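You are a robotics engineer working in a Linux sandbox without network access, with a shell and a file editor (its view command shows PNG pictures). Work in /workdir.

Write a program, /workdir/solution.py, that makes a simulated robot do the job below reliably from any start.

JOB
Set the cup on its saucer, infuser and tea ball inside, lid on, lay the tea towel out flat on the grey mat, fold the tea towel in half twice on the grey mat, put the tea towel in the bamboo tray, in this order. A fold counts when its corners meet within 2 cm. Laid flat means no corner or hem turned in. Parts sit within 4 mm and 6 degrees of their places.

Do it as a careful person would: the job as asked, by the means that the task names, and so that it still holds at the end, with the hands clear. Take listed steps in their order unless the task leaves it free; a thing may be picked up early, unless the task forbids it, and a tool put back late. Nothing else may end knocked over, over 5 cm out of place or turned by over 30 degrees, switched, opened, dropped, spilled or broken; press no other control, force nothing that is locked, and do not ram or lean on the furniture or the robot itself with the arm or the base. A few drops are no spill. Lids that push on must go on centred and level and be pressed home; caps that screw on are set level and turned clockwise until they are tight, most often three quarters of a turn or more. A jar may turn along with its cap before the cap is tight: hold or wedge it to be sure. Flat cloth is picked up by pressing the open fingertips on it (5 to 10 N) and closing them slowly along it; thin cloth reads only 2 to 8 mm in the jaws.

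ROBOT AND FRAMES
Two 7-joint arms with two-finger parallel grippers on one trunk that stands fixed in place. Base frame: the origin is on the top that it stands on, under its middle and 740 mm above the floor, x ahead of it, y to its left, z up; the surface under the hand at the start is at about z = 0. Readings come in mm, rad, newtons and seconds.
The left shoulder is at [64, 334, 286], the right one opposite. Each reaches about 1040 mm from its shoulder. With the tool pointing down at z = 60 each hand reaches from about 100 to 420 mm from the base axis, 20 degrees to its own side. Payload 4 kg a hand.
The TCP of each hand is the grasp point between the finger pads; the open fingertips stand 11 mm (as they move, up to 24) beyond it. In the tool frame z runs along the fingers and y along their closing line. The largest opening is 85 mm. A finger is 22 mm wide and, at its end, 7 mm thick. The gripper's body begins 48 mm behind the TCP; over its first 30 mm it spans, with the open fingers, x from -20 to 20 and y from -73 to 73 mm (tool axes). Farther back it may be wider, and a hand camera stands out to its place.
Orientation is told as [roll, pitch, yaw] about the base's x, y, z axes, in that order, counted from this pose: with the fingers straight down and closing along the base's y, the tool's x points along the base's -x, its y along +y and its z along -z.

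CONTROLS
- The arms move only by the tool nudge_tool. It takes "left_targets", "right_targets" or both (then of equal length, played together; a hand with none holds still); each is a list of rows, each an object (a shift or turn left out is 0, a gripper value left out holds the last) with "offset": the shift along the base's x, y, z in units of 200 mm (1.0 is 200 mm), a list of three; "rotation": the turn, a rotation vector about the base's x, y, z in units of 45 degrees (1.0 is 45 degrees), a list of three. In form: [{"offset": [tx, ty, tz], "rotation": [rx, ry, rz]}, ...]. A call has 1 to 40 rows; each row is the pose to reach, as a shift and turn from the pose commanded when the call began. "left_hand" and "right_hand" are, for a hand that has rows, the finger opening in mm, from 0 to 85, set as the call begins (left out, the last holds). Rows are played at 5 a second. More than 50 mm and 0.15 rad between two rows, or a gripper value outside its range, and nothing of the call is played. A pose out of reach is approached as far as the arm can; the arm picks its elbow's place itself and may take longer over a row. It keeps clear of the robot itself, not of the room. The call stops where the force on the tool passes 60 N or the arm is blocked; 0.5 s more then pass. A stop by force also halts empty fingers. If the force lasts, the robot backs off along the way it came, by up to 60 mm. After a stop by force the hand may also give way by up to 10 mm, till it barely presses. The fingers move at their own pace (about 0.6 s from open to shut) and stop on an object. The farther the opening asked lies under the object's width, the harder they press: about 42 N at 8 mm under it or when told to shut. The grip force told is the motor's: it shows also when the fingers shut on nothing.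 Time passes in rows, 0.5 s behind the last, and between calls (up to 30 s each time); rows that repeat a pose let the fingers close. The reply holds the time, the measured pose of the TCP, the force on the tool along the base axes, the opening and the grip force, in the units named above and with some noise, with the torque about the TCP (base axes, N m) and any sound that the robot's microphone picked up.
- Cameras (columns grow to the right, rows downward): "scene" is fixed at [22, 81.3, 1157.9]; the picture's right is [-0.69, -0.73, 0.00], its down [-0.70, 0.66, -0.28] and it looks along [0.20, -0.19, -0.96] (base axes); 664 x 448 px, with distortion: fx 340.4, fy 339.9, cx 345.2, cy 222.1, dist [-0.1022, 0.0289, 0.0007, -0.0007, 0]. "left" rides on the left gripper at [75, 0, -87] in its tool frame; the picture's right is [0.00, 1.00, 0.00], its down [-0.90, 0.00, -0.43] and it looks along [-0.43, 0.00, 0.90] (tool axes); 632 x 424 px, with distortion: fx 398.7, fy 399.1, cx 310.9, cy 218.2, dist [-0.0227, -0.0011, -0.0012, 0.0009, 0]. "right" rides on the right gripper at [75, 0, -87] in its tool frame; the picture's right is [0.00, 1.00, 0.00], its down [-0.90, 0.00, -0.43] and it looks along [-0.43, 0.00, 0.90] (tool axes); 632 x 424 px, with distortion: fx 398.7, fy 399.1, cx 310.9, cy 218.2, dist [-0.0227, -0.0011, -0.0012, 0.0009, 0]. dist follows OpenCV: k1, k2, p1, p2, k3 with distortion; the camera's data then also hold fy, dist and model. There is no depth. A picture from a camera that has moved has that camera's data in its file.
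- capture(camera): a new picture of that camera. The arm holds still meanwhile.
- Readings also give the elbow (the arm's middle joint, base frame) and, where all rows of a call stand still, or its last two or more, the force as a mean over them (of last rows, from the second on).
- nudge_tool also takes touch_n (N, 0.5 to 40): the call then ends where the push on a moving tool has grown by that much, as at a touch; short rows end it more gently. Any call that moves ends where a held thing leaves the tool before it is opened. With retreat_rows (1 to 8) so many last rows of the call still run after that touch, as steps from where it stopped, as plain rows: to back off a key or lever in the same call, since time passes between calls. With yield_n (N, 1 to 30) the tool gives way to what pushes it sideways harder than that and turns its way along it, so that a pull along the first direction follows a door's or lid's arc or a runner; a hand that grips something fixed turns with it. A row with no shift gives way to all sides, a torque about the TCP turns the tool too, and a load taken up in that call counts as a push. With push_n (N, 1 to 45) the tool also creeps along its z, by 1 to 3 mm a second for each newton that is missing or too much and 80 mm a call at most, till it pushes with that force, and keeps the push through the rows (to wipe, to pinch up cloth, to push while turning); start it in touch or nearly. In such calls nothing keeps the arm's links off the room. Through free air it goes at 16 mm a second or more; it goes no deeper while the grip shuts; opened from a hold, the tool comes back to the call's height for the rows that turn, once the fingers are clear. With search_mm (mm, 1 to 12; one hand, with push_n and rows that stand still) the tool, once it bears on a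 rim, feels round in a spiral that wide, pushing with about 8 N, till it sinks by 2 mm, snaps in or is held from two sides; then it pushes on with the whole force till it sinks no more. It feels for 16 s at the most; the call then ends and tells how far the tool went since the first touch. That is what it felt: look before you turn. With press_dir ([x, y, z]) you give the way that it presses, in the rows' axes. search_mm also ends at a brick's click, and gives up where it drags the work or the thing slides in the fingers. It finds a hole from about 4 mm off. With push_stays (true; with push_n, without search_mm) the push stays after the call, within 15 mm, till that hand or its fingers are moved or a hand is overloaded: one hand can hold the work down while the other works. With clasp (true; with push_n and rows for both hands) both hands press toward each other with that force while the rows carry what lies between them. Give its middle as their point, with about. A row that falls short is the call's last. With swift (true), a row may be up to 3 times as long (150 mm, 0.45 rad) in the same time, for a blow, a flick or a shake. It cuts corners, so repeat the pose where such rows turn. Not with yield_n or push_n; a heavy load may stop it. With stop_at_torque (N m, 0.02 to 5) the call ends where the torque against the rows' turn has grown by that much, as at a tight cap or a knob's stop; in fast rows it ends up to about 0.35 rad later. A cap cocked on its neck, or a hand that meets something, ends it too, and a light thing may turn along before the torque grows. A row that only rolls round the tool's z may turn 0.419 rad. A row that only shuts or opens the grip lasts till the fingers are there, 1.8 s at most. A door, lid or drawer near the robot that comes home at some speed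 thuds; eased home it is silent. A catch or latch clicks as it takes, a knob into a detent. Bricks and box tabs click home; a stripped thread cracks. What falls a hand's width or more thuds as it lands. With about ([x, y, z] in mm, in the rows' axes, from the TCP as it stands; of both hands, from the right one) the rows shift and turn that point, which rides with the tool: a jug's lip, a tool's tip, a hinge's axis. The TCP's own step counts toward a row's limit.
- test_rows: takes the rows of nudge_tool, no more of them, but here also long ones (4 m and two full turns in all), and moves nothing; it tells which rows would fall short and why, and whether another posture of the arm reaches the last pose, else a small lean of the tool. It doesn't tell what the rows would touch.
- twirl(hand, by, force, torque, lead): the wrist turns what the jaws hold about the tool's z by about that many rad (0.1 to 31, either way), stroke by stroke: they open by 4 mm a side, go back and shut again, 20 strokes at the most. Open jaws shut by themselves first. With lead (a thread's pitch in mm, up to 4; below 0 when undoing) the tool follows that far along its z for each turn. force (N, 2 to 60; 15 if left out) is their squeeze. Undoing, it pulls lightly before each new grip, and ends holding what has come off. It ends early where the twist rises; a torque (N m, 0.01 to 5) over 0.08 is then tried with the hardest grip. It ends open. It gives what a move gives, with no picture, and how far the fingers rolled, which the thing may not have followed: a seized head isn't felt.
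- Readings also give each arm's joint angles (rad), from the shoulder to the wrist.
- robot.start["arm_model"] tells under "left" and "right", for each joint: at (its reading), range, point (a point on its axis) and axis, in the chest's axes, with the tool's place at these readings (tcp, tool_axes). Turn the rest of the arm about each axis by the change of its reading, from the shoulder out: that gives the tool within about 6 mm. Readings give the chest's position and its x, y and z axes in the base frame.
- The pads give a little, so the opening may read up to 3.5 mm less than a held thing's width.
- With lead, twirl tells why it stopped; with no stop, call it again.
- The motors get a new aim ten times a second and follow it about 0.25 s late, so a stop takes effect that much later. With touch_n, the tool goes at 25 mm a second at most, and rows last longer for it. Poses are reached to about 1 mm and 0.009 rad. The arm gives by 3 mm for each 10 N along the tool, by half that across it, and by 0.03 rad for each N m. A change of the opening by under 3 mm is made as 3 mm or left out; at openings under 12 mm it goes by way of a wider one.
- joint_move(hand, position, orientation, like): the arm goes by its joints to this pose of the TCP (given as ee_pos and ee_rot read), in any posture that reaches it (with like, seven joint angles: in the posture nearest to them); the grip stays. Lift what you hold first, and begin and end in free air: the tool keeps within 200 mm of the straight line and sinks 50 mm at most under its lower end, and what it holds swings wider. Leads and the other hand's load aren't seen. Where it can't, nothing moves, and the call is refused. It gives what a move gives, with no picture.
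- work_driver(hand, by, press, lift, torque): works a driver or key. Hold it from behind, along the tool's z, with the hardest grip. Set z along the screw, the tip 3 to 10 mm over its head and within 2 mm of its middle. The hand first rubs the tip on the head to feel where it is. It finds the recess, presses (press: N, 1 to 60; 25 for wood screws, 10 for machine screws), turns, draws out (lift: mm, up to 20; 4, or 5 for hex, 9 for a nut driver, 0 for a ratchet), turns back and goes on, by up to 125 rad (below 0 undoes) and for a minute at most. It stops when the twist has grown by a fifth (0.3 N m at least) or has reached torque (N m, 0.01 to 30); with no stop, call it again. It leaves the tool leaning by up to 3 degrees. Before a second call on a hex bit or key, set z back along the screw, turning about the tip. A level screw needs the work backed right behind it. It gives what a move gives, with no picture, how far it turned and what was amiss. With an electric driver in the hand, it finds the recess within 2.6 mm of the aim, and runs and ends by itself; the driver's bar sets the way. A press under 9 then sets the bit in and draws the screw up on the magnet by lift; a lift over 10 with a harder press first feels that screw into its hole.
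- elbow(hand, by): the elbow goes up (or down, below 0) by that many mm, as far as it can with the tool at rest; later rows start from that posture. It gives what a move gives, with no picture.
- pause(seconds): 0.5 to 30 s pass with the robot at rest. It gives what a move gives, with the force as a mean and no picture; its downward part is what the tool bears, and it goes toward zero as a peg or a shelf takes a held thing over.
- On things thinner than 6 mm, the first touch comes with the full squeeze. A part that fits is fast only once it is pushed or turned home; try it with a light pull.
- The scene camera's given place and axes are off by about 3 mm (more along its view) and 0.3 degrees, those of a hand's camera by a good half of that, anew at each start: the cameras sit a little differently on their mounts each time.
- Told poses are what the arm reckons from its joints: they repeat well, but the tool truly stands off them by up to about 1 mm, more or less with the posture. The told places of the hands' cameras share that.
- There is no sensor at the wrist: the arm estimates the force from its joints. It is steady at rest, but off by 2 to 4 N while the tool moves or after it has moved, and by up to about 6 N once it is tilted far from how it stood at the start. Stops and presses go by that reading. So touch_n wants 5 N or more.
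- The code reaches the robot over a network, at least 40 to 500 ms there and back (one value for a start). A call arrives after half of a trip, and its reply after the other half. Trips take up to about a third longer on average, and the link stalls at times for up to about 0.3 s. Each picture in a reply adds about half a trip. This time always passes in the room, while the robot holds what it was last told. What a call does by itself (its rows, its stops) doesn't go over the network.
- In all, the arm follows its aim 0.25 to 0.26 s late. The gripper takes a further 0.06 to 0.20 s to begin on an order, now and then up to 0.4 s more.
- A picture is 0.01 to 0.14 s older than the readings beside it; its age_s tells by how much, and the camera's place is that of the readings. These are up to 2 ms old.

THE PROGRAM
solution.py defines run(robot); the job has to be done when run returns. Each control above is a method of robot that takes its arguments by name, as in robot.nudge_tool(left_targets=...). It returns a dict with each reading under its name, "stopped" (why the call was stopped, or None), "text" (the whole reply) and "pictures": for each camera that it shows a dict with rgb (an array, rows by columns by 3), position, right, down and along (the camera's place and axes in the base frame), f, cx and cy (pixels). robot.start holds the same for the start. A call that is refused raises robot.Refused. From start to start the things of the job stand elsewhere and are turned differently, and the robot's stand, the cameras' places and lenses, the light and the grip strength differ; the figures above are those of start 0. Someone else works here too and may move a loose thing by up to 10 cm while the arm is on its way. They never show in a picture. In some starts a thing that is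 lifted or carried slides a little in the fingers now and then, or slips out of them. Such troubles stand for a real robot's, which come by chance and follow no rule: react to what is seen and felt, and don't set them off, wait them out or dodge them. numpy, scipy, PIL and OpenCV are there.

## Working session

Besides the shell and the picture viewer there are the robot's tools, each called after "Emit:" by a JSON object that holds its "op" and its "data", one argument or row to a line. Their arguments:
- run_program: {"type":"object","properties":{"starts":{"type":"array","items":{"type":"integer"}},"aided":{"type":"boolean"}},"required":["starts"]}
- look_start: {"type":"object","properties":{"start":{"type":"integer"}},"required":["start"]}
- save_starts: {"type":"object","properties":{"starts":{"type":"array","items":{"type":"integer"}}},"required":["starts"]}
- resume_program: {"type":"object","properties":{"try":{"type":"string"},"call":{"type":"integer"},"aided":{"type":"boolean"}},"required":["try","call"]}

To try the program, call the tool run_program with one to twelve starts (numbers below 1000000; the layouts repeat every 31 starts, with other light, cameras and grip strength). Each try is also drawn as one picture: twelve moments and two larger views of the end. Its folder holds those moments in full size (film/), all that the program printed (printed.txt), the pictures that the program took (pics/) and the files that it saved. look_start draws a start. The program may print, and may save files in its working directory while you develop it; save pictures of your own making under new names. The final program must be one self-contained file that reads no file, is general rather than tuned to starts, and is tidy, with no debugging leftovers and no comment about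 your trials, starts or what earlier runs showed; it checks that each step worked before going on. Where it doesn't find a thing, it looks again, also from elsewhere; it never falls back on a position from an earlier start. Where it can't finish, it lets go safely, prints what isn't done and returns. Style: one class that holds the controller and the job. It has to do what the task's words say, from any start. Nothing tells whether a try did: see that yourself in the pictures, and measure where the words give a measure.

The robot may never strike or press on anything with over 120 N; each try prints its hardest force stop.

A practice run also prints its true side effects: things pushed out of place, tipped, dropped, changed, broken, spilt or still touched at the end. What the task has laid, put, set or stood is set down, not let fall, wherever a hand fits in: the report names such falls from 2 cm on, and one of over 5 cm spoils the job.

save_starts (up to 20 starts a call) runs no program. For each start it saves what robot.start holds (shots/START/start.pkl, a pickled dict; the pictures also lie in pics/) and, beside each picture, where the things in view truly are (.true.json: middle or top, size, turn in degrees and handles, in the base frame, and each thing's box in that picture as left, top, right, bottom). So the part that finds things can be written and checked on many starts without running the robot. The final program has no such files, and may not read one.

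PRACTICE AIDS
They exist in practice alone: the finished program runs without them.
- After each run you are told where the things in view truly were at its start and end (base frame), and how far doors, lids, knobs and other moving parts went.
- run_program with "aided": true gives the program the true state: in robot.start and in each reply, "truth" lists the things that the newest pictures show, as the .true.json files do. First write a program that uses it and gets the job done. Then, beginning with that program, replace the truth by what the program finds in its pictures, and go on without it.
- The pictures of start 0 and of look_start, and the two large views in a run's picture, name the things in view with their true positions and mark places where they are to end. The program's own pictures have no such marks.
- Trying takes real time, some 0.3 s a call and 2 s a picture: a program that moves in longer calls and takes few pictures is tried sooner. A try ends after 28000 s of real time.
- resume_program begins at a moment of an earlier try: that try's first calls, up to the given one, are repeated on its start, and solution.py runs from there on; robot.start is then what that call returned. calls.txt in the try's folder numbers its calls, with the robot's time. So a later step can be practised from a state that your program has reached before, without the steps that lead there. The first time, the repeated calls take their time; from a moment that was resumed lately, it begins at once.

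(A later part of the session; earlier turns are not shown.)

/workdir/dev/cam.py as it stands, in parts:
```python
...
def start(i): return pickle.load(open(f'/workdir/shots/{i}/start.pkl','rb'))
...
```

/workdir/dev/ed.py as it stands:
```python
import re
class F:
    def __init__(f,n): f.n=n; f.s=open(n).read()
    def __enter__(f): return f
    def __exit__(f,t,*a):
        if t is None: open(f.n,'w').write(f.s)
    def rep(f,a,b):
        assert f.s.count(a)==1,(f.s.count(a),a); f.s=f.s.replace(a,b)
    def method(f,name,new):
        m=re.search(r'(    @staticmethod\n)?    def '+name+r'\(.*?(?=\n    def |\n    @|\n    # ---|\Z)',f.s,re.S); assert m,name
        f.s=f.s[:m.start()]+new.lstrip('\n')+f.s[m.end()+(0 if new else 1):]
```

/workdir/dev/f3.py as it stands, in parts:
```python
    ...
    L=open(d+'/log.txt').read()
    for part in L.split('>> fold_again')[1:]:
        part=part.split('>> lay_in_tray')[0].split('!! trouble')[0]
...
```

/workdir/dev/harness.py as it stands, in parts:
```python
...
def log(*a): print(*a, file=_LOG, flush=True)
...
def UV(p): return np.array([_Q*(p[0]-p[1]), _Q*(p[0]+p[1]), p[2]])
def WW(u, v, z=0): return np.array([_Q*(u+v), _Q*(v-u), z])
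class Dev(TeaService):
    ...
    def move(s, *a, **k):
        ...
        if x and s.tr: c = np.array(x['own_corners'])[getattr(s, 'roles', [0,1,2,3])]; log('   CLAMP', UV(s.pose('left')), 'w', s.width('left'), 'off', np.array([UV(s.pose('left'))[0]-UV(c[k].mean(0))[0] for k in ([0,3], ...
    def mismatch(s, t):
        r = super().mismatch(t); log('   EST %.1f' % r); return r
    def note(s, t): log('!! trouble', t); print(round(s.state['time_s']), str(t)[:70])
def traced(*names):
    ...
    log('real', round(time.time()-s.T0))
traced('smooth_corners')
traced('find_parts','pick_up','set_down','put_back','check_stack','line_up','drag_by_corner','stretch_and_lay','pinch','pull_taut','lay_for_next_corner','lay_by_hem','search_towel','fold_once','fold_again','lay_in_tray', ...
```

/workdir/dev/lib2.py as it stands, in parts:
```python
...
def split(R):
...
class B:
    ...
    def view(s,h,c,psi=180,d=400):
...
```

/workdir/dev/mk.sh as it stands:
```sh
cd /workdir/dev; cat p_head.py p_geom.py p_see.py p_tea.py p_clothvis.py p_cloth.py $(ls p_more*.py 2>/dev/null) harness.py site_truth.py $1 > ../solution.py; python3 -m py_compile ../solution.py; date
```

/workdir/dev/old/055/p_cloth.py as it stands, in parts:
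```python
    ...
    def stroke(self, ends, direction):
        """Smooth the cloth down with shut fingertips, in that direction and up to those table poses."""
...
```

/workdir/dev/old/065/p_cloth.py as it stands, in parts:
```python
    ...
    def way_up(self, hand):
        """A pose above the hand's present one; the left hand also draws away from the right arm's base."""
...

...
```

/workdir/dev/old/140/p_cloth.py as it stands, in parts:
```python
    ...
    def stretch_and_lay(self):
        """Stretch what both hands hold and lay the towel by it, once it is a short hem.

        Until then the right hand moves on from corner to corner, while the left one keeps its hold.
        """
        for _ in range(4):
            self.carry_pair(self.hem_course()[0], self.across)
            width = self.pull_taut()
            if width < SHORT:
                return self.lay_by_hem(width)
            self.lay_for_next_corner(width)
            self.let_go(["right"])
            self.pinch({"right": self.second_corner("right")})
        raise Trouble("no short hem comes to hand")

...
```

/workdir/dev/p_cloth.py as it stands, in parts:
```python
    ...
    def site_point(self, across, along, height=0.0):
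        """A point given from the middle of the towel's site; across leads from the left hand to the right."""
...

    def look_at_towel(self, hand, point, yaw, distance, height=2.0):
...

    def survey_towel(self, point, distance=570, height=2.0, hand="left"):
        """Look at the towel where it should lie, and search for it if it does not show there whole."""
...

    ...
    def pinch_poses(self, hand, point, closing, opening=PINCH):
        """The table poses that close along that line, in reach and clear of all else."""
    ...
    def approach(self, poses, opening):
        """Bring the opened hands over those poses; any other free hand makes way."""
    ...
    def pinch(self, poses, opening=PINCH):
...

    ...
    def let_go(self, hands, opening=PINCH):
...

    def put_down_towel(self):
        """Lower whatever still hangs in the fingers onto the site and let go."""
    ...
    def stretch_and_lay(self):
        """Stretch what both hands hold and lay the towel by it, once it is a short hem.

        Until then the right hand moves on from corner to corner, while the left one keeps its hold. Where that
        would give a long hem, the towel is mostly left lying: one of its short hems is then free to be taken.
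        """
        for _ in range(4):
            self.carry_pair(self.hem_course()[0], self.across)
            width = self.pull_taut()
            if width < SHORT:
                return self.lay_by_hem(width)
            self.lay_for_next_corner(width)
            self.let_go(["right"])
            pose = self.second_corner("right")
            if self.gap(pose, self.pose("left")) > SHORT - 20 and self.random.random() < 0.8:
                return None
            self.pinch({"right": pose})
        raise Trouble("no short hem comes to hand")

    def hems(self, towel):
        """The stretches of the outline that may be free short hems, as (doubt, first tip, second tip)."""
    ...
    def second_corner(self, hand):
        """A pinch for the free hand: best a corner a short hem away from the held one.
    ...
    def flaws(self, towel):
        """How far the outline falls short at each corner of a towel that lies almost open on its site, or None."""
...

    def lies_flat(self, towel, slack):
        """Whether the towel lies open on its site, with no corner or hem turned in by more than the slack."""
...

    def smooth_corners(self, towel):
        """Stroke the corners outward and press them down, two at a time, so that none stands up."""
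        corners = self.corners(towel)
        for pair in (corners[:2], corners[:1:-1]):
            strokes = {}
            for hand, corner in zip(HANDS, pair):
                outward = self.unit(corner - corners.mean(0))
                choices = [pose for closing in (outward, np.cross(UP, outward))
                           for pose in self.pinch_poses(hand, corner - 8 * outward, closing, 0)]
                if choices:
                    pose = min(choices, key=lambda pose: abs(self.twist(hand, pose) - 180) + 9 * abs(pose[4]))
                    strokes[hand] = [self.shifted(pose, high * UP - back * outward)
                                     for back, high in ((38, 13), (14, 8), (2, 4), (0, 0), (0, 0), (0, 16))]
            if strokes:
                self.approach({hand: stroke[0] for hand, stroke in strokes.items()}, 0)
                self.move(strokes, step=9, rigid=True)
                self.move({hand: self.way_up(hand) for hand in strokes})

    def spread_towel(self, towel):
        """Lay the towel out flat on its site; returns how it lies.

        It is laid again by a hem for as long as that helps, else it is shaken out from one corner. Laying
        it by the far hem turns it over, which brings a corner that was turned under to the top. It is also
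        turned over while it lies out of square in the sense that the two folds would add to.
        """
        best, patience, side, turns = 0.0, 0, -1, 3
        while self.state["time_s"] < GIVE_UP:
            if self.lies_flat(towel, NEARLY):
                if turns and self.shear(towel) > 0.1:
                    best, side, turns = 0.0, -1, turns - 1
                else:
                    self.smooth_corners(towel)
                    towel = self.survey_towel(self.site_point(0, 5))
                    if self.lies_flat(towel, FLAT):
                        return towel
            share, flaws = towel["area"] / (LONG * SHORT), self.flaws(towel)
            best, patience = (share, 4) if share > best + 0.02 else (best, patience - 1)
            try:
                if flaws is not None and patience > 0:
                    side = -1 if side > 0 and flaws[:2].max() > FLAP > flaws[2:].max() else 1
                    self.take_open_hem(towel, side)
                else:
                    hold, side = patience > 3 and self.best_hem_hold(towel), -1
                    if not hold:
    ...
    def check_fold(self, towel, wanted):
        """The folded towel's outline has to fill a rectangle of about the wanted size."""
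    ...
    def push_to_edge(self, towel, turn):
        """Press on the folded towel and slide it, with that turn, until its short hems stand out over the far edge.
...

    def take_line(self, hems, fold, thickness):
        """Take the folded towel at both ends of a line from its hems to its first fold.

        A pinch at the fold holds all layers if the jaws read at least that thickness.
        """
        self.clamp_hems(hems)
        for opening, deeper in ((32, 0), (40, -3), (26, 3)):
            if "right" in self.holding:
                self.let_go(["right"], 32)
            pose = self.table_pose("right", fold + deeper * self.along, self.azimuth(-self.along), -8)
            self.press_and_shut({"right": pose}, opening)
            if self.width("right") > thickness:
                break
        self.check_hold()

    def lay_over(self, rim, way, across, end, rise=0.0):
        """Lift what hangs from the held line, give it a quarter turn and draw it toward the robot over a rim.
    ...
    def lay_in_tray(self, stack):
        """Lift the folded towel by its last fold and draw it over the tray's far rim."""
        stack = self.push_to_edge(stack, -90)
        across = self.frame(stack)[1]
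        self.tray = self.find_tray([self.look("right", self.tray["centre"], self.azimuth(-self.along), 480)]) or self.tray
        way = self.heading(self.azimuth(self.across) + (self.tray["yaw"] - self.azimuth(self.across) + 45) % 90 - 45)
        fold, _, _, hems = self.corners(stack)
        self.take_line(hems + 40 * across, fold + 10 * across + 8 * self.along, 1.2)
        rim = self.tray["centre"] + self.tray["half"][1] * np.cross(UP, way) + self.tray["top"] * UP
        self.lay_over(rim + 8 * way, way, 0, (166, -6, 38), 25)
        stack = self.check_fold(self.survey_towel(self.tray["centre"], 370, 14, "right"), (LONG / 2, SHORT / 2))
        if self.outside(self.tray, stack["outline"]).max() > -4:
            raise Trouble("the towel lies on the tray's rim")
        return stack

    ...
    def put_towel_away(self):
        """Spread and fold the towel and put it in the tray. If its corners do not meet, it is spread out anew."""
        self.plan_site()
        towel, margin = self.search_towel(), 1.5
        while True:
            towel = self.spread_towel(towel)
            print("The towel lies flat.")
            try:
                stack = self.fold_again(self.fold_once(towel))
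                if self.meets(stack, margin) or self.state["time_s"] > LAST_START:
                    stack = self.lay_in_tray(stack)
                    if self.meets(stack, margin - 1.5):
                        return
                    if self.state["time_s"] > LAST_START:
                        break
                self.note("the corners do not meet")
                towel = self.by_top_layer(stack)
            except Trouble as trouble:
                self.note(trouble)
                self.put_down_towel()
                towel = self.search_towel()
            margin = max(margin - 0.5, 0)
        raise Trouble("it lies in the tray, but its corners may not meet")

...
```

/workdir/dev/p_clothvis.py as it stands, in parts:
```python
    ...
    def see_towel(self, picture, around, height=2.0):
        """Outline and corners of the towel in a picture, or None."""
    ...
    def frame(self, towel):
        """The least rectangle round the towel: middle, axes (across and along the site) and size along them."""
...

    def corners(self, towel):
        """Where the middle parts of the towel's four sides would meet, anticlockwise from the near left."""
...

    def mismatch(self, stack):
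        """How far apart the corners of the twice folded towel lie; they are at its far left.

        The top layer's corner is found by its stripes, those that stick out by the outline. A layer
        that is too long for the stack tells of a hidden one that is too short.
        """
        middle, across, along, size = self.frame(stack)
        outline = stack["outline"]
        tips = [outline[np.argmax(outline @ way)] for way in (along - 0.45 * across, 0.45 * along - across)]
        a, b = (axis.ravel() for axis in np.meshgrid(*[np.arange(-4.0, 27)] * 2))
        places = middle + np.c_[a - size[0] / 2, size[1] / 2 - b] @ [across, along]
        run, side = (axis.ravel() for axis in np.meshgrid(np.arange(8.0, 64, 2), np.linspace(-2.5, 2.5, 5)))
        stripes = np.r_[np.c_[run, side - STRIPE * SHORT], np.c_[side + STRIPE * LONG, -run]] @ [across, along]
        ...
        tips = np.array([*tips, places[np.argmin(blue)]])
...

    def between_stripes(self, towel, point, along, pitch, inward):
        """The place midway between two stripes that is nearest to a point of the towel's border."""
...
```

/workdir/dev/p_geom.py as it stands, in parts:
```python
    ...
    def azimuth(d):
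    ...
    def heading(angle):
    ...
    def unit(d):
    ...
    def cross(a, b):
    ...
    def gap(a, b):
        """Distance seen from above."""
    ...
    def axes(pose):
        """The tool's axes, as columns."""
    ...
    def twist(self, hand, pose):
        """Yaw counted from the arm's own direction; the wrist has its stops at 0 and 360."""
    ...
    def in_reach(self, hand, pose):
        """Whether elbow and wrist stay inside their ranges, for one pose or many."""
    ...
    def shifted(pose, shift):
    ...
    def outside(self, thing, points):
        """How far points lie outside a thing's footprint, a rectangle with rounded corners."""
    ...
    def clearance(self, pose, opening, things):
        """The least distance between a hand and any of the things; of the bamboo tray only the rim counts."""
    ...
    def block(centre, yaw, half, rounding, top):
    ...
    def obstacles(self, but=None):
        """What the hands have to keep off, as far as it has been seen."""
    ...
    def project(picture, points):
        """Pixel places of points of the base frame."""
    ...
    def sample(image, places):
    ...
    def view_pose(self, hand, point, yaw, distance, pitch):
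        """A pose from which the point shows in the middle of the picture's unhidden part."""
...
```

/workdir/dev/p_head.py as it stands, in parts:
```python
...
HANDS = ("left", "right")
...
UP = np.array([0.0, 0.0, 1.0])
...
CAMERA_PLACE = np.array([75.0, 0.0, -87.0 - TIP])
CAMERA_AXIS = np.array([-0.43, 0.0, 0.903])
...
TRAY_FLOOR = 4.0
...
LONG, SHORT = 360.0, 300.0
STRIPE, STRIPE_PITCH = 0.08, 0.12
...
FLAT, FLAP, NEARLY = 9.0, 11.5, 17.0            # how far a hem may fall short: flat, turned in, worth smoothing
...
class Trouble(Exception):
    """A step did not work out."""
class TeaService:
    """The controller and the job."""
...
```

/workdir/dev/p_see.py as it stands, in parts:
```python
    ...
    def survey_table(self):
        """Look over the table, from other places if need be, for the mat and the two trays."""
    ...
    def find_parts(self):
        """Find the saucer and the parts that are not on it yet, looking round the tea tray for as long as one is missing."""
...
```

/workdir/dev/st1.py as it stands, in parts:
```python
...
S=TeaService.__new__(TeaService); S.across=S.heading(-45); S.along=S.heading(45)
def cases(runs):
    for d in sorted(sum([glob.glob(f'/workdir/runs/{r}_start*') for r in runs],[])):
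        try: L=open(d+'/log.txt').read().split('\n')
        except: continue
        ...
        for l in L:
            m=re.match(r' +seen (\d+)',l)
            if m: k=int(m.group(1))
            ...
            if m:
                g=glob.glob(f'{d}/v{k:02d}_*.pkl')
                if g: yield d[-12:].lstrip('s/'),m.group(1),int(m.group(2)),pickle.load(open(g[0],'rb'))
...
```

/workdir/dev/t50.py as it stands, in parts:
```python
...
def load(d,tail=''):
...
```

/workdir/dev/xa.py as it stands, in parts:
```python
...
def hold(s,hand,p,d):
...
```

```bash
cd /workdir/dev; cat > sh3.py <<'EOF'
from st1 import *
ims=[]
for d in sorted(glob.glob('/workdir/runs/141_start*')):
    L=open(d+'/log.txt').read()
    for part in L.split('>> fold_again')[1:]:
        k=int(re.search(r'seen (\d+)',part).group(1)); p=pickle.load(open(glob.glob(f'{d}/v{k:02d}_*.pkl')[0],'rb'))
        t=S.see_towel(p['picture'],p['around'],5); mid,ac,al,sz=S.frame(t); cs=S.corners(t)
        x,y=np.meshgrid(np.arange(-175,175,.88),-np.arange(-110,115,.88))
        im=S.sample(p['picture']['rgb'],S.project(p['picture'],mid+x[...,None]*ac+y[...,None]*al+5*UP))[:,:,::-1].copy()
        im=np.clip(im*(200/np.percentile(im,95)),0,255).astype(np.uint8)
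        px=lambda c:(int(((c-mid)@ac+175)/.88),int((115-(c-mid)@al)/.88-6))
        for c in p['cs']: cv2.circle(im,px(c),2,(0,0,255),-1)
        h=S.between_stripes(t,cs[2:].mean(0),ac,36,-al); f=S.between_stripes(t,cs[:2].mean(0),ac,36,al)
        cv2.circle(im,px(h+12*ac),3,(0,255,0),-1); cv2.circle(im,px(f+ac+4.5*al),3,(0,255,0),-1)
        c=re.search(r'CLAMP \[([^\]]*)\].* off (.*)',part)
        Q=.5**.5; u=np.array(c.group(1).split(),float)[0]
        cv2.putText(im,f"{d[-3:]} {c.group(2)} {sz[0]:.0f}x{sz[1]:.0f} got{u-Q*(h[0]-h[1]):.1f} un{(cs[2:].mean(0)-h)@ac:.1f}",(4,12),0,.45,(0,255,255),1); ims.append(im)
while len(ims)%4: ims.append(ims[0]*0)
cv2.imwrite('o.png',np.vstack([np.hstack(ims[i:i+4]) for i in range(0,len(ims),4)]))
EOF
python3 sh3.py
```

```text
(no output)
```

View /workdir/dev/o.png

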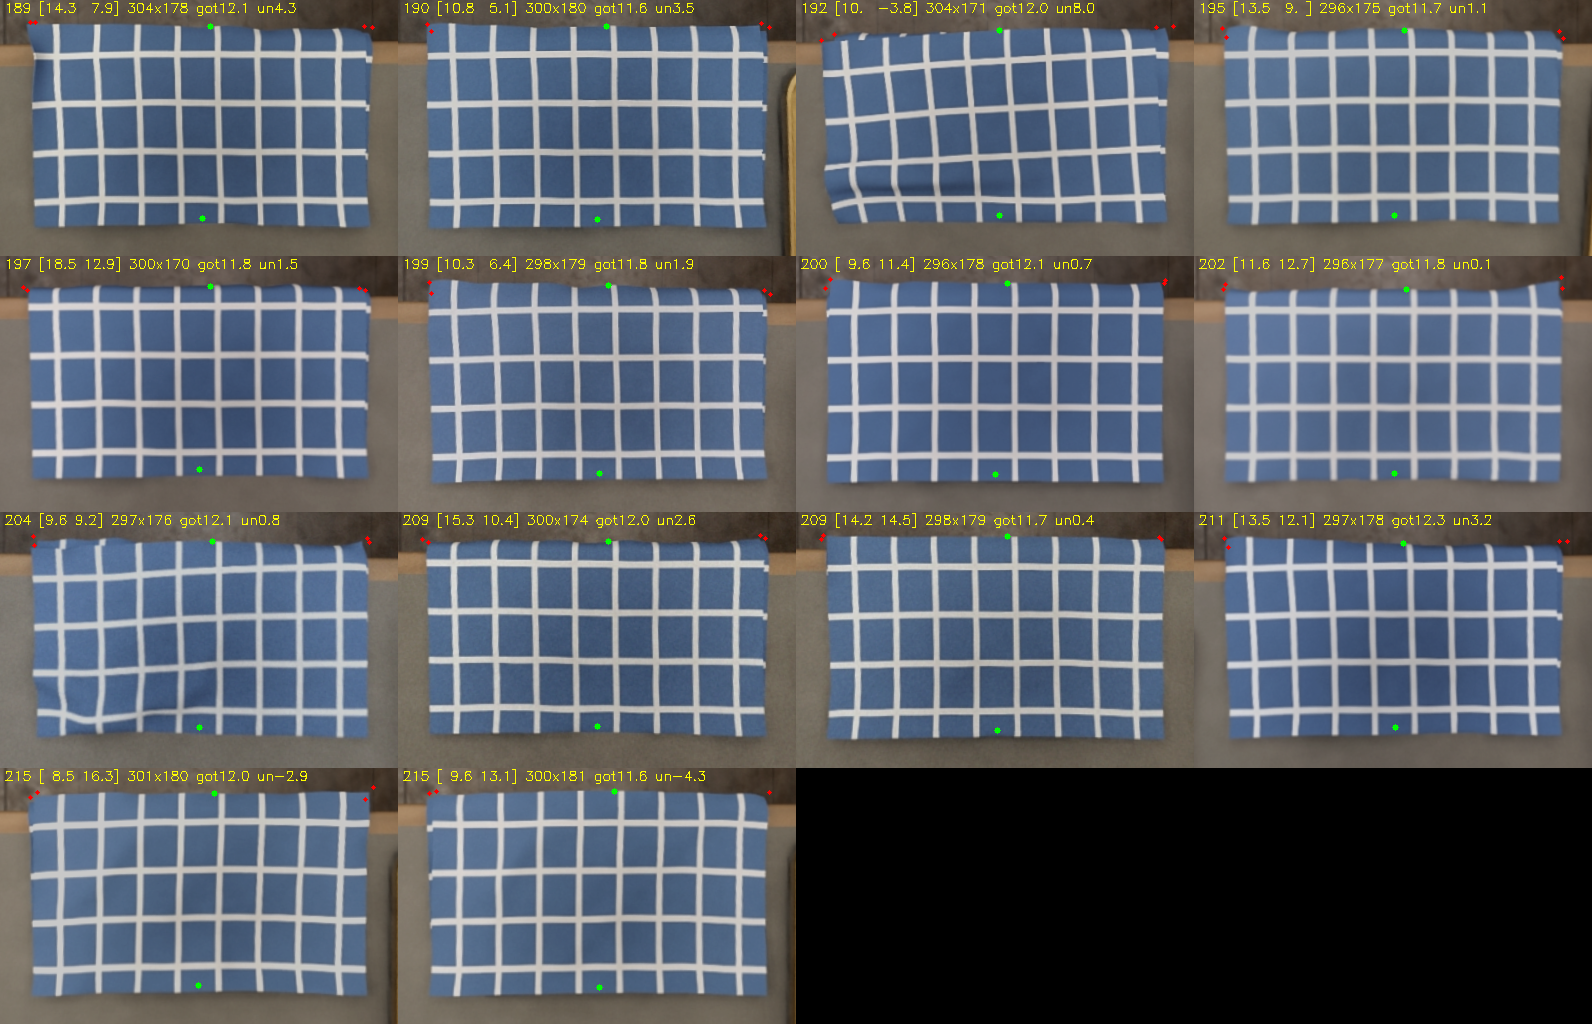

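```bash
cd /workdir/dev; cat > cal1.py <<'EOF'
from st1 import *
Q=.5**.5; UV=lambda p: np.array([Q*(p[0]-p[1]),Q*(p[0]+p[1])])
T=pickle.load(open('truths.pkl','rb'))
for d in sorted(glob.glob('/workdir/runs/14[01]_start*')+glob.glob('/workdir/runs/139_start*')):
    L=open(d+'/log.txt').read()
    for part in L.split('>> fold_again')[1:]:
        k=int(re.search(r'seen (\d+)',part).group(1)); p=pickle.load(open(glob.glob(f'{d}/v{k:02d}_*.pkl')[0],'rb'))
        pic=p['picture']; t=S.see_towel(pic,p['around'],5); cs=S.corners(t); mid,ac,al,sz=S.frame(t)
        # the table's and the mat's far edge in this picture
        x,y=np.meshgrid(np.r_[np.arange(-215,-170,2.),np.arange(170,200,2.)],np.arange(310,360,.25))
        u0=UV(mid)[0]; pts=np.stack([Q*(u0+x+y),Q*(y-u0-x),0*x],-1)
        g=S.sample(pic['rgb'].astype(np.float32),S.project(pic,pts)).mean(1); e=np.log(g[:,0]+5)-np.log(g[:,2]+5); de=np.gradient(cv2.GaussianBlur(e[:,None],(0,0),4)[:,0])
        v=np.arange(310,360,.25); edge=v[np.argmax(de[:90])]
        c=p['cs']; ray=c-pic['position']; c5=c+ray*((5-c[:,2])/ray[:,2])[:,None]; u=c5@S.across
        o=t['outline']; near=o[(o-mid)@al>sz[1]/2-22]@S.across
        du=(near.min()+near.max()-u.min()-u.max())/2
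        a=part.split('CLAMP' if 'CLAMP' in part else 'PROBE clamped')[1]
        tries=re.findall(r'R\[ *([-0-9.]+) +([-0-9.]+) +([-0-9.]+) *\] tw\d+ \[[^\]]*\] w(\d+)[^\n]*stopped[^\n]*\n#[^\n]*? w([0-9]\.[0-9])',a.split('>> lay_in_tray')[0].split('!! trouble')[0])
        off=re.search(r'CLAMP.* off \[ *([-0-9.]+)',part); fold=UV(cs[:2].mean(0))[1]; mat=UV([x for x in T[int(d.split('start')[-1])%31] if x['name']=='grey mat'][0]['top'])[1]+270
        print(d[-12:],'du %.1f'%du,'off',off and off.group(1),'dv %.1f'%(edge-mat),[(f'true{float(y)-fold+edge-mat:.1f}',f'du{float(x)-UV(cs[:2].mean(0))[0]:.0f}',z,o,w) for x,y,z,o,w in tries])
EOF
python3 cal1.py
```

```text
139_start125 du -1.5 off None dv -0.4 [('true8.0', 'du2', '1.3', '37', '3.1')]
139_start129 du -2.2 off None dv 2.6 [('true12.2', 'du2', '1.5', '37', '4.8')]
139_start131 du -2.3 off None dv -1.4 [('true8.0', 'du4', '1.5', '37', '3.7')]
139_start134 du -2.7 off None dv -1.9 [('true7.9', 'du3', '1.8', '37', '3.3')]
139_start157 du -3.2 off None dv 2.8 [('true11.9', 'du1', '1.5', '37', '3.2')]
139_start175 du -1.4 off None dv 0.8 [('true9.6', 'du3', '1.8', '37', '3.2')]
139_start180 du 1.4 off None dv 1.1 [('true11.1', 'du4', '1.6', '37', '0.0')]
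139_start183 du -2.3 off None dv 0.1 [('true9.2', 'du3', '1.4', '37', '3.6')]
140_start125 du 0.2 off None dv -0.4 [('true7.7', 'du-1', '1.9', '31', '4.7')]
140_start131 du -0.7 off None dv -1.2 [('true7.8', 'du-1', '2.', '32', '4.4')]
140_start134 du -1.9 off None dv -1.9 [('true6.5', 'du2', '2.', '32', '3.9')]
140_start145 du 0.3 off None dv 0.8 [('true9.0', 'du0', '2.', '32', '5.2')]
140_start155 du -1.8 off None dv 2.1 [('true10.4', 'du1', '2.6', '32', '3.7')]
140_start157 du -2.3 off None dv 2.8 [('true11.2', 'du-2', '2.2', '32', '4.9')]
140_start163 du 3.4 off None dv -0.4 [('true8.5', 'du2', '2.1', '32', '1.1'), ('true8.1', 'du2', '1.1', '40', '3.5')]
140_start175 du -0.6 off None dv 1.3 [('true10.0', 'du-2', '2.3', '32', '4.5')]
140_start180 du 1.8 off None dv 1.8 [('true10.4', 'du1', '2.1', '32', '0.3'), ('true10.2', 'du0', '1.4', '40', '2.4')]
140_start183 du 0.5 off None dv 0.1 [('true8.3', 'du1', '2.', '32', '3.6')]
141_start189 du 1.7 off 14.3 dv -1.9 [('true2.1', 'du3', '0.8', '32', '2.4'), ('true-0.6', 'du4', '0.', '40', '4.0')]
141_start190 du -1.0 off 10.8 dv 0.3 [('true4.6', 'du3', '1.4', '32', '2.9')]
141_start192 du -0.5 off 10. dv 0.8 [('true4.2', 'du4', '1.5', '32', '4.7')]
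141_start195 du 0.2 off 13.5 dv 1.8 [('true6.8', 'du2', '2.1', '32', '4.4')]
141_start197 du 3.9 off 18.5 dv 2.8 [('true7.3', 'du1', '1.7', '32', '1.6'), ('true5.2', 'du2', '1.1', '40', '4.0')]
141_start199 du -0.2 off 10.3 dv 3.3 [('true7.8', 'du1', '2.', '32', '4.1')]
141_start200 du -1.1 off 9.6 dv 0.3 [('true4.9', 'du2', '1.8', '32', '4.0')]
141_start202 du -2.2 off 11.6 dv -1.7 [('true2.9', 'du1', '1.9', '31', '4.4')]
141_start204 du 0.9 off 9.6 dv -0.7 [('true4.6', 'du-2', '1.4', '32', '3.9')]
141_start209 du 1.7 off 15.3 dv 0.3 [('true4.7', 'du1', '1.9', '32', '0.0'), ('true2.2', 'du2', '1.', '39', '1.7'), ('true8.1', 'du1', '2.8', '26', '0.0')]
141_start209 du 4.0 off 14.2 dv 0.3 [('true5.1', 'du1', '1.8', '32', '0.0'), ('true2.2', 'du1', '0.6', '39', '3.6')]
141_start211 du -1.3 off 13.5 dv 0.6 [('true5.6', 'du2', '1.5', '32', '4.8')]
141_start215 du -3.6 off 8.5 dv -2.9 [('true0.9', 'du-0', '1.5', '31', '1.9'), ('true-1.5', 'du-0', '0.3', '40', '3.1')]
141_start215 du -1.5 off 9.6 dv -2.9 [('true1.8', 'du1', '1.6', '31', '4.0')]
```

```bash
cd /workdir/runs; python3 - <<'EOF'
import re,glob,collections
D=collections.defaultdict(list)
for d in sorted(glob.glob('141_*')+glob.glob('140_*')):
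    L=open(d+'/log.txt').read()
    for m in re.finditer(r't=([0-9.]+) +[LR]\[[^\]]*\] tw\d+ \[[^\]]*\] w(\d\d)[^\n]*F\[([^\]]*)\][^\n]*stopped in row \d+ \((\w+)[^\n]*force[^\n]*\n#\d+ t=([0-9.]+) +[LR]\[[^\]]*\] tw\d+ \[[^\]]*\] w([0-9]\.[0-9])',L):
        D[(round(float(m.group(5))-float(m.group(1))), )].append(float(m.group(6)))
for k in sorted(D): print(k,len(D[k]),'miss',sum(x<.7 for x in D[k]),sorted(D[k])[:12])
EOF
grep -n "159\b" 141_start209/calls.txt | head -3; sed -n '157,168p' 141_start209/calls.txt | cut -c1-260; grep -h "finger_force\|grip" 141_start209/calls.txt | head -2 | cut -c1-200
```

```text
(1,) 7 miss 0 [1.9, 2.3, 2.4, 2.4, 2.4, 2.5, 2.9]
(2,) 189 miss 5 [0.0, 0.0, 0.0, 0.0, 0.3, 1.1, 1.5, 1.6, 1.6, 1.9, 1.9, 1.9]
(3,) 8 miss 0 [1.6, 2.4, 2.4, 2.4, 2.9, 2.9, 3.5, 3.7]
(6,) 65 miss 1 [0.0, 1.5, 1.7, 1.9, 2.3, 2.3, 2.3, 2.4, 2.4, 2.4, 2.4, 2.5]
84:84 159.7 s nudge_tool
159:159 317.7 s nudge_tool
157 314.2 s nudge_tool
158 315.7 s nudge_tool
159 317.7 s nudge_tool
160 319.4 s nudge_tool
161 321.1 s nudge_tool
162 322.1 s nudge_tool
163 323.5 s nudge_tool
164 325.0 s nudge_tool
165 330.8 s nudge_tool
166 332.5 s nudge_tool
167 333.5 s nudge_tool
168 334.9 s nudge_tool
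```

```bash
cd /workdir/dev; cat > sh4.py <<'EOF'
from st1 import *
rows=[]
for d in sorted(sum([glob.glob(f'/workdir/runs/{r}_start*') for r in (138,139,140,141)],[])):
    L=open(d+'/log.txt').read()
    for part in L.split('>> fold_once')[1:]:
        m=re.search(r'TRUE fold_once spread (\d+) (\[\[.*\]\])',part)
        if not m: continue
        k=int(re.findall(r'seen (\d+)',part[:m.start()])[-1]); p=pickle.load(open(glob.glob(f'{d}/v{k:02d}_*.pkl')[0],'rb'))
        t=S.see_towel(p['picture'],p['around'],6); cs=S.corners(t); mid,ac,al,sz=S.frame(t)
        h=S.between_stripes(t,cs[2:].mean(0),ac,36,-al); f=re.search(r'TRUE fold_again spread (\d+)',part)
        rows.append(((cs[2:].mean(0)-h)@ac,d[-12:],m.group(2),sz.round(),f and f.group(1)))
for r in sorted(rows): print('%.1f'%r[0],*r[1:])
# visibility of the sheet from two opposite sides
class R: start={}
S2=TeaService(R); pic=dict(p['picture']); Q=.5**.5
for u in (332,414):
  mid=np.array([Q*(u+272),Q*(272-u),0])
  for yaw in (135,315):
    for dist in (450,480,520):
      for lead in (0.08,0.12):
        pose=S2.view_pose('right',mid+lead*dist*S.heading(yaw),yaw,dist,-12); A=S.axes(pose)
        cam=dict(position=pose[:3]+A@CAMERA_PLACE,right=A@[0,1,0],down=A@[-.903,0,-.43],along=A@CAMERA_AXIS,f=399,cx=311,cy=218)
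        seen=np.pad(np.ones((420,628),np.float32),2); inner=41.5; tips=-11
        finger=np.array([[x,y,z] for x in (-13,13) for y,z in ((inner,tips),(inner+11,tips),(inner,-65),(inner+55,-65))])
        for side in (1,-1): cv2.fillConvexPoly(seen,cv2.convexHull(S.project(cam,pose[:3]+(finger*[1,side,1])@A.T).astype(np.int32)),0)
        def ok(g):
            c=mid+np.array([[-1,-1],[1,-1],[1,1],[-1,1]])*[150+g,90+g]@[S.across,S.along]; b=np.linspace(c,np.roll(c,1,0),20); return S.sample(seen,S.project(cam,b)).min()>.5
        print(u,yaw,dist,lead,pose.round(),'tw %.0f'%S2.twist('right',pose),S2.in_reach('right',pose),'margin',max([g for g in range(0,80,3) if ok(g)],default=-1))
EOF
python3 sh4.py
```

```text
-6.2 140_start157 [[8, 4], [0, 3], [7, 4]] [303. 182.] 18
-5.7 139_start175 [[9, 4], [1, 1], [2, 1]] [301. 180.] 21
-5.6 140_start145 [[11, 10], [1, 1], [4, 0]] [304. 180.] 24
-5.1 140_start175 [[10, 4], [0, -3], [2, 1]] [301. 180.] 22
-5.0 139_start180 [[11, 8], [0, 1], [6, 2]] [307. 181.] None
-4.8 139_start125 [[12, 6], [1, -1], [5, 0]] [303. 181.] 19
-4.5 139_start157 [[8, 6], [-1, 3], [2, 4]] [301. 182.] 20
-4.3 141_start215 [[6, 0], [3, -1], [-1, 2]] [301. 181.] 17
-4.2 140_start180 [[9, 7], [1, 1], [5, 2]] [305. 181.] 55
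-4.0 140_start125 [[8, 2], [2, 1], [4, 5]] [302. 182.] 24
-3.7 138_start180 [[9, 12], [4, 1], [5, 4]] [306. 181.] 22
-3.4 140_start131 [[10, 1], [0, -1], [7, 13]] [303. 181.] 23
-3.3 138_start170 [[8, 1], [-2, 3], [3, 3]] [296. 180.] 21
-3.3 138_start131 [[8, 5], [0, 1], [9, 10]] [302. 180.] 21
-3.2 138_start183 [[8, 4], [1, 3], [3, 1]] [298. 181.] 25
-2.4 141_start215 [[7, 7], [3, 3], [1, 4]] [302. 180.] 22
-2.0 138_start148 [[7, 1], [1, 1], [-1, 1]] [303. 182.] 18
-1.8 138_start164 [[7, 4], [1, 0], [3, 1]] [302. 180.] 19
-1.2 139_start129 [[7, 0], [-1, 0], [13, 9]] [298. 180.] 34
-1.0 138_start180 [[5, 2], [4, 22], [3, 5]] [301. 181.] 46
-0.7 138_start125 [[1, 13], [-2, 35], [4, 5]] [298. 179.] 28
-0.1 141_start202 [[1, -4], [0, 0], [3, 12]] [298. 178.] 25
-0.0 138_start129 [[1, 1], [-1, 3], [9, 2]] [297. 180.] 20
0.0 140_start183 [[4, -1], [2, 2], [2, 2]] [297. 179.] 16
0.2 141_start209 [[4, -1], [4, 1], [10, 4]] [299. 180.] 21
0.6 141_start204 [[1, 0], [-11, 1], [9, 4]] [297. 178.] 14
0.9 141_start200 [[5, -1], [1, 2], [7, 1]] [299. 179.] 15
1.4 141_start197 [[-4, -6], [1, 1], [2, 1]] [302. 178.] 23
1.7 141_start195 [[-2, -4], [1, 2], [9, 0]] [301. 180.] 8
2.1 141_start209 [[-4, -4], [0, 3], [2, -1]] [303. 180.] None
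2.4 139_start183 [[-3, -8], [1, 2], [7, 10]] [299. 179.] 19
2.5 141_start199 [[-2, -6], [2, 3], [1, 4]] [301. 181.] 14
2.7 138_start125 [[-6, -8], [4, -1], [2, 2]] [303. 182.] 30
2.7 140_start155 [[-5, -6], [2, 4], [0, 0]] [302. 181.] 7
2.7 139_start131 [[-1, -4], [1, 5], [5, -1]] [299. 180.] 29
3.1 140_start134 [[-5, -6], [1, 1], [0, 1]] [301. 179.] 15
3.1 138_start134 [[-4, -6], [2, 1], [5, 2]] [301. 178.] 18
3.4 141_start190 [[-3, -6], [1, 4], [0, 3]] [300. 181.] 9
3.4 138_start175 [[-4, -4], [0, 3], [3, 0]] [301. 179.] 40
3.6 141_start211 [[-4, -7], [1, 3], [0, -1]] [301. 179.] 18
3.6 140_start163 [[-1, -6], [4, -1], [16, 2]] [301. 181.] 28
4.2 139_start134 [[-4, -6], [1, 3], [0, -3]] [299. 178.] 33
4.6 141_start189 [[-4, -7], [1, 1], [9, 0]] [306. 180.] 10
6.7 141_start192 [[-11, -14], [-16, 1], [0, -1]] [306. 177.] 28
332 135 450 0.08 [419. -35. 319. 135. -12.   0.] tw 96 True margin 6
332 135 450 0.12 [407. -22. 319. 135. -12.   0.] tw 93 True margin -1
332 135 480 0.08 [421. -37. 349. 135. -12.   0.] tw 96 True margin 18
332 135 480 0.12 [408. -23. 349. 135. -12.   0.] tw 94 True margin -1
332 135 520 0.08 [424. -39. 389. 135. -12.   0.] tw 96 True margin 30
332 135 520 0.12 [409. -24. 389. 135. -12.   0.] tw 94 True margin 12
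332 315 450 0.08 [435. -50. 319. 315. -12.   0.] tw 278 True margin 6
332 315 450 0.12 [448. -63. 319. 315. -12.   0.] tw 280 True margin -1
332 315 480 0.08 [433. -48. 349. 315. -12.   0.] tw 278 True margin 18
332 315 480 0.12 [447. -62. 349. 315. -12.   0.] tw 280 True margin -1
332 315 520 0.08 [431. -46. 389. 315. -12.   0.] tw 278 True margin 30
332 315 520 0.12 [445. -61. 389. 315. -12.   0.] tw 280 True margin 12
414 135 450 0.08 [477. -93. 319. 135. -12.   0.] tw 105 True margin 6
414 135 450 0.12 [465. -80. 319. 135. -12.   0.] tw 103 True margin -1
414 135 480 0.08 [479. -94. 349. 135. -12.   0.] tw 106 True margin 18
414 135 480 0.12 [466. -81. 349. 135. -12.   0.] tw 103 True margin -1
414 135 520 0.08 [482. -97. 389. 135. -12.   0.] tw 106 True margin 30
414 135 520 0.12 [467. -82. 389. 135. -12.   0.] tw 104 True margin 12
414 315 450 0.08 [ 493. -108.  319.  315.  -12.    0.] tw 288 True margin 6
414 315 450 0.12 [ 506. -121.  319.  315.  -12.    0.] tw 290 True margin -1
414 315 480 0.08 [ 491. -106.  349.  315.  -12.    0.] tw 288 True margin 18
414 315 480 0.12 [ 505. -120.  349.  315.  -12.    0.] tw 290 True margin -1
414 315 520 0.08 [ 489. -104.  389.  315.  -12.    0.] tw 287 True margin 30
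414 315 520 0.12 [ 503. -119.  389.  315.  -12.    0.] tw 289 True margin 12
```

```bash
cd /workdir/dev; cat > e51.py <<'EOF'
from ed import F
with F('p_clothvis.py') as f:
    f.rep('''    def mismatch(self, stack):''','''    def middle_line(self, sheet):
        """Where the middle line of the once folded towel's top layer meets the fold and the hems."""
        _, across, along, _ = self.frame(sheet)
        corners = self.corners(sheet)
        return np.array([self.between_stripes(sheet, side.mean(0), across, STRIPE_PITCH * SHORT, inward)
                         for side, inward in ((corners[:2], along), (corners[2:], -along))])

    def slip(self, sheet):
        """How far to the right of the top layer's middle that of both layers lies, at the hems."""
        return (self.corners(sheet)[2:].mean(0) - self.middle_line(sheet)[1]) @ self.across

    def mismatch(self, stack):''')
with F('p_cloth.py') as f:
    f.rep('''        Until then the right hand moves on from corner to corner, while the left one keeps its hold. Where that
        would give a long hem, the towel is mostly left lying: one of its short hems is then free to be taken.
''','''        Until then the right hand moves on from corner to corner, while the left one keeps its hold.
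''')
    f.rep('''            pose = self.second_corner("right")
            if self.gap(pose, self.pose("left")) > SHORT - 20 and self.random.random() < 0.8:
                return None
            self.pinch({"right": pose})
''','''            self.pinch({"right": self.second_corner("right")})
''')
    f.method('smooth_corners','''
    def stroke_corners(self, corners, middle, floor=0.0):
        """Stroke one corner with each of the given hands outward and press it down, so that it does not stand up."""
        strokes = {}
        for hand, corner in corners.items():
            outward = self.unit(corner - middle)
            choices = [pose for closing in (outward, np.cross(UP, outward))
                       for pose in self.pinch_poses(hand, corner - 8 * outward, closing, 0)]
            if choices:
                pose = min(choices, key=lambda pose: abs(self.twist(hand, pose) - 180) + 9 * abs(pose[4]))
                strokes[hand] = [self.shifted(pose, (floor + high) * UP - back * outward)
                                 for back, high in ((38, 13), (14, 8), (2, 4), (0, 0), (0, 0), (0, 16))]
        if strokes:
            self.approach({hand: stroke[0] for hand, stroke in strokes.items()}, 0)
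            self.move(strokes, step=9, rigid=True)
            self.move({hand: self.way_up(hand) for hand in strokes})

    def smooth_corners(self, towel):
        """Stroke all corners of the open towel; returns how it then lies."""
        corners = self.corners(towel)
        for pair in (corners[:2], corners[:1:-1]):
            self.stroke_corners(dict(zip(HANDS, pair)), corners.mean(0))
        return self.survey_towel(self.site_point(0, 5))
''')
    f.rep('''            if self.lies_flat(towel, NEARLY):
                if turns and self.shear(towel) > 0.1:
                    best, side, turns = 0.0, -1, turns - 1
                else:
                    self.smooth_corners(towel)
                    towel = self.survey_towel(self.site_point(0, 5))
                    if self.lies_flat(towel, FLAT):
                        return towel
''','''            if self.lies_flat(towel, NEARLY):
                if not turns or self.shear(towel) < 0.3:
                    towel = self.smooth_corners(towel)
                if turns and self.flaws(towel) is not None and self.shear(towel) > 0:
                    best, side, turns = 0.0, -1, turns - 1
                elif self.lies_flat(towel, FLAT):
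                    return towel
''')
    f.rep('''        for opening, deeper in ((32, 0), (40, -3), (26, 3)):
            if "right" in self.holding:
                self.let_go(["right"], 32)
''','''        for opening, deeper in pinches:
            if "right" in self.holding:
                self.let_go(["right"], opening - 8)
''')
    f.rep('def take_line(self, hems, fold, thickness):','def take_line(self, hems, fold, pinches, thickness):')
    f.rep('''        A pinch at the fold holds all layers if the jaws read at least that thickness.
''','''        The pinches, each an opening and a depth, are tried at the fold until the jaws read the thickness of all layers.
''')
    f.method('fold_again','''
    def settle(self, hand, point, distance, floor):
        """Press down the open corner of the twice folded towel, which lies on that floor; returns how it then lies."""
        def seen():
            return self.check_fold(self.survey_towel(point, distance, floor + 10, hand), (LONG / 2, SHORT / 2))

        stack = seen()
        self.stroke_corners({hand: self.corners(stack)[3]}, stack["centre"], floor + 4)
        return seen()

    def fold_again(self, sheet):
        """Lift the folded sheet by its middle line and lay the two halves down together.

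        That line is also looked at from both ends of the sheet, so that the camera's errors cancel out.
        The left hand holds a little off the middle, since one half goes round its finger.
        """
        sheet = self.push_to_edge(sheet, 0)
        line = self.middle_line(sheet)
        views = [self.look_at_towel("right", sheet["centre"], self.azimuth(way), 500, 5) for way in (self.across, -self.across)]
        if all(view and view["whole"] for view in views):
            line += np.outer((np.mean([self.middle_line(view) for view in views], 0) - line) @ self.across, self.across)
        self.take_line(line[1] + 12 * self.across, line[0] + self.across, ((38, 4), (46, 2), (54, 6)), 2.7)
        shift = min(30, self.outside(self.tray, self.site_point(0, 90)) - LONG / 4 - 18)
        self.lay_over(self.site_point(30, self.edge), self.across, shift - 30, (205, 12, 52))
        return self.settle("left", self.site_point(shift, 85), 400, 0)
''')
    f.rep('fold + 10 * across + 8 * self.along, 1.2)','fold + 10 * across, ((32, 8), (40, 5), (48, 8)), 1.2)')
    f.rep('''        stack = self.check_fold(self.survey_towel(self.tray["centre"], 370, 14, "right"), (LONG / 2, SHORT / 2))
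''','''        stack = self.settle("right", self.tray["centre"], 370, TRAY_FLOOR)
''')
    f.rep('''                stack = self.fold_again(self.fold_once(towel))
''','''                sheet = self.fold_once(towel)
                if not -2.3 < self.slip(sheet) < 6 and self.state["time_s"] < LAST_START:
                    raise Trouble("the two halves lie askew")
                stack = self.fold_again(sheet)
''')
EOF
python3 e51.py
python3 - <<'EOF'
h=open('/workdir/dev/harness.py').read()
h=h.replace("    def mismatch(s, t):","""    def middle_line(s, t):
        r = super().middle_line(t); log('   LINE', UV(r[0]), UV(r[1])); return r
    def slip(s, t):
        r = super().slip(t); log('   SLIP %.1f' % r); return r
    def mismatch(s, t):""").replace("traced('smooth_corners')","traced('smooth_corners','settle')")
open('/workdir/dev/harness.py','w').write(h)
EOF
cat > z4.py <<'EOF'
LAST_START, GIVE_UP = 230, 275
def experiment(s):
    n=int(os.getcwd().split('start')[-1])
    s.meets=lambda stack, margin: (s.mismatch(stack), True)[1]
    if n in (175, 145):
        shear=s.shear; once=s.fold_once
        s.shear=lambda t: -1.
        def fold_once(t):
            s.shear=shear; return once(t)
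        s.fold_once=fold_once
    s.survey_table(); s.find_parts()
    try: s.put_towel_away()
    except Trouble as t: s.note(t); s.put_down_towel()
    log('DONE',s.state['time_s'])
EOF
bash mk.sh z4.py
cat > t51.py <<'EOF'
import numpy as np,glob,pickle,re
ns={}; exec(''.join(open(f'{n}.py').read() for n in 'p_head p_geom p_see p_tea p_clothvis p_cloth'.split()),ns); globals().update(ns)
import st1
class R: start={}
Q=.5**.5; WW=lambda u,v: np.array([Q*(u+v),Q*(v-u),0])
for name,who,sp,p in st1.cases(['141']):
    L=open(f'/workdir/runs/{name}/log.txt').read(); m=re.search(r'site \[([^\]]*)\] az.*tray \[([^\]]*)\] ([-0-9.]+)',L)
    S=TeaService(R); S.across=S.heading(-45); S.along=S.heading(45); S.site=WW(*np.array(m.group(1).split(),float)[:2]); S.tray=S.block(WW(*np.array(m.group(2).split(),float)[:2]),float(m.group(3)),(120,120),14,28)
    t=S.see_towel(p['picture'],p['around'],10); rec=[]
    S.survey_towel=lambda *a:t; S.approach=lambda p,o:rec.append(p); S.move=lambda *a,**k:None; S.way_up=lambda h:0
    h='left' if who=='fold_again' else 'right'; S.settle(h,0,0,4*(h=='right'))
    print(name,who,[(x[h].round().tolist(),round(S.twist(h,x[h])),round(S.clearance(S.shifted(x[h],12*UP),0,S.obstacles()))) for x in rec])
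EOF
python3 t51.py; sed -n '/def spread_towel/,/raise Trouble("the towel does not lie flat")/p' p_cloth.py | head -18
```

```text
141_start189 fold_again [([395.0, -86.0, 17.0, 105.0, 0.0, 0.0], 156, 168)]
141_start189 lay_in_tray [([602.0, -294.0, 24.0, 102.0, 18.0, 0.0], 98, 38)]
141_start190 fold_again [([390.0, -78.0, 17.0, 103.0, 0.0, 0.0], 154, 145)]
141_start190 lay_in_tray [([582.0, -262.0, 23.0, 190.0, 12.0, 0.0], 182, 38)]
141_start192 fold_again [([387.0, -55.0, 17.0, 105.0, 0.0, 0.0], 155, 171)]
141_start195 fold_again [([379.0, -67.0, 17.0, 105.0, 0.0, 0.0], 157, 146)]
141_start195 lay_in_tray [([584.0, -251.0, 21.0, 184.0, 0.0, 0.0], 175, 41)]
141_start197 fold_again [([411.0, -80.0, 17.0, 99.0, 0.0, 0.0], 149, 172)]
141_start199 fold_again [([391.0, -81.0, 17.0, 106.0, 0.0, 0.0], 158, 157)]
141_start199 lay_in_tray [([590.0, -280.0, 24.0, 190.0, 18.0, 0.0], 185, 38)]
141_start200 fold_again [([393.0, -78.0, 17.0, 103.0, 0.0, 0.0], 153, 157)]
141_start200 lay_in_tray [([592.0, -280.0, 22.0, 188.0, 6.0, 0.0], 183, 39)]
141_start202 fold_again [([380.0, -71.0, 17.0, 103.0, 0.0, 0.0], 155, 166)]
141_start202 lay_in_tray [([590.0, -274.0, 23.0, 280.0, -12.0, 0.0], 274, 38)]
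141_start204 fold_again [([393.0, -84.0, 17.0, 106.0, 0.0, 0.0], 157, 162)]
141_start204 lay_in_tray [([603.0, -288.0, 22.0, 191.0, 3.0, 0.0], 186, 40)]
141_start209 fold_again [([396.0, -79.0, 17.0, 107.0, 0.0, 0.0], 158, 180)]
141_start209 lay_in_tray [([620.0, -299.0, 22.0, 189.0, 3.0, 0.0], 186, 39)]
141_start211 fold_again [([387.0, -64.0, 17.0, 102.0, 0.0, 0.0], 152, 165)]
141_start215 fold_again [([384.0, -63.0, 17.0, 99.0, 0.0, 0.0], 150, 154)]
141_start215 fold_again [([393.0, -70.0, 17.0, 100.0, 0.0, 0.0], 151, 145)]
141_start215 lay_in_tray [([577.0, -258.0, 25.0, 188.0, 24.0, 0.0], 180, 37)]
    def spread_towel(self, towel):
        """Lay the towel out flat on its site; returns how it lies.

        It is laid again by a hem for as long as that helps, else it is shaken out from one corner. Laying
        it by the far hem turns it over, which brings a corner that was turned under to the top. It is also
        turned over while it lies out of square in the sense that the two folds would add to.
        """
        best, patience, side, turns = 0.0, 0, -1, 3
        while self.state["time_s"] < GIVE_UP:
            if self.lies_flat(towel, NEARLY):
                if not turns or self.shear(towel) < 0.3:
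                    towel = self.smooth_corners(towel)
                if turns and self.flaws(towel) is not None and self.shear(towel) > 0:
                    best, side, turns = 0.0, -1, turns - 1
                elif self.lies_flat(towel, FLAT):
                    return towel
            share, flaws = towel["area"] / (LONG * SHORT), self.flaws(towel)
            best, patience = (share, 4) if share > best + 0.02 else (best, patience - 1)
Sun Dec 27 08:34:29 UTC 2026
```

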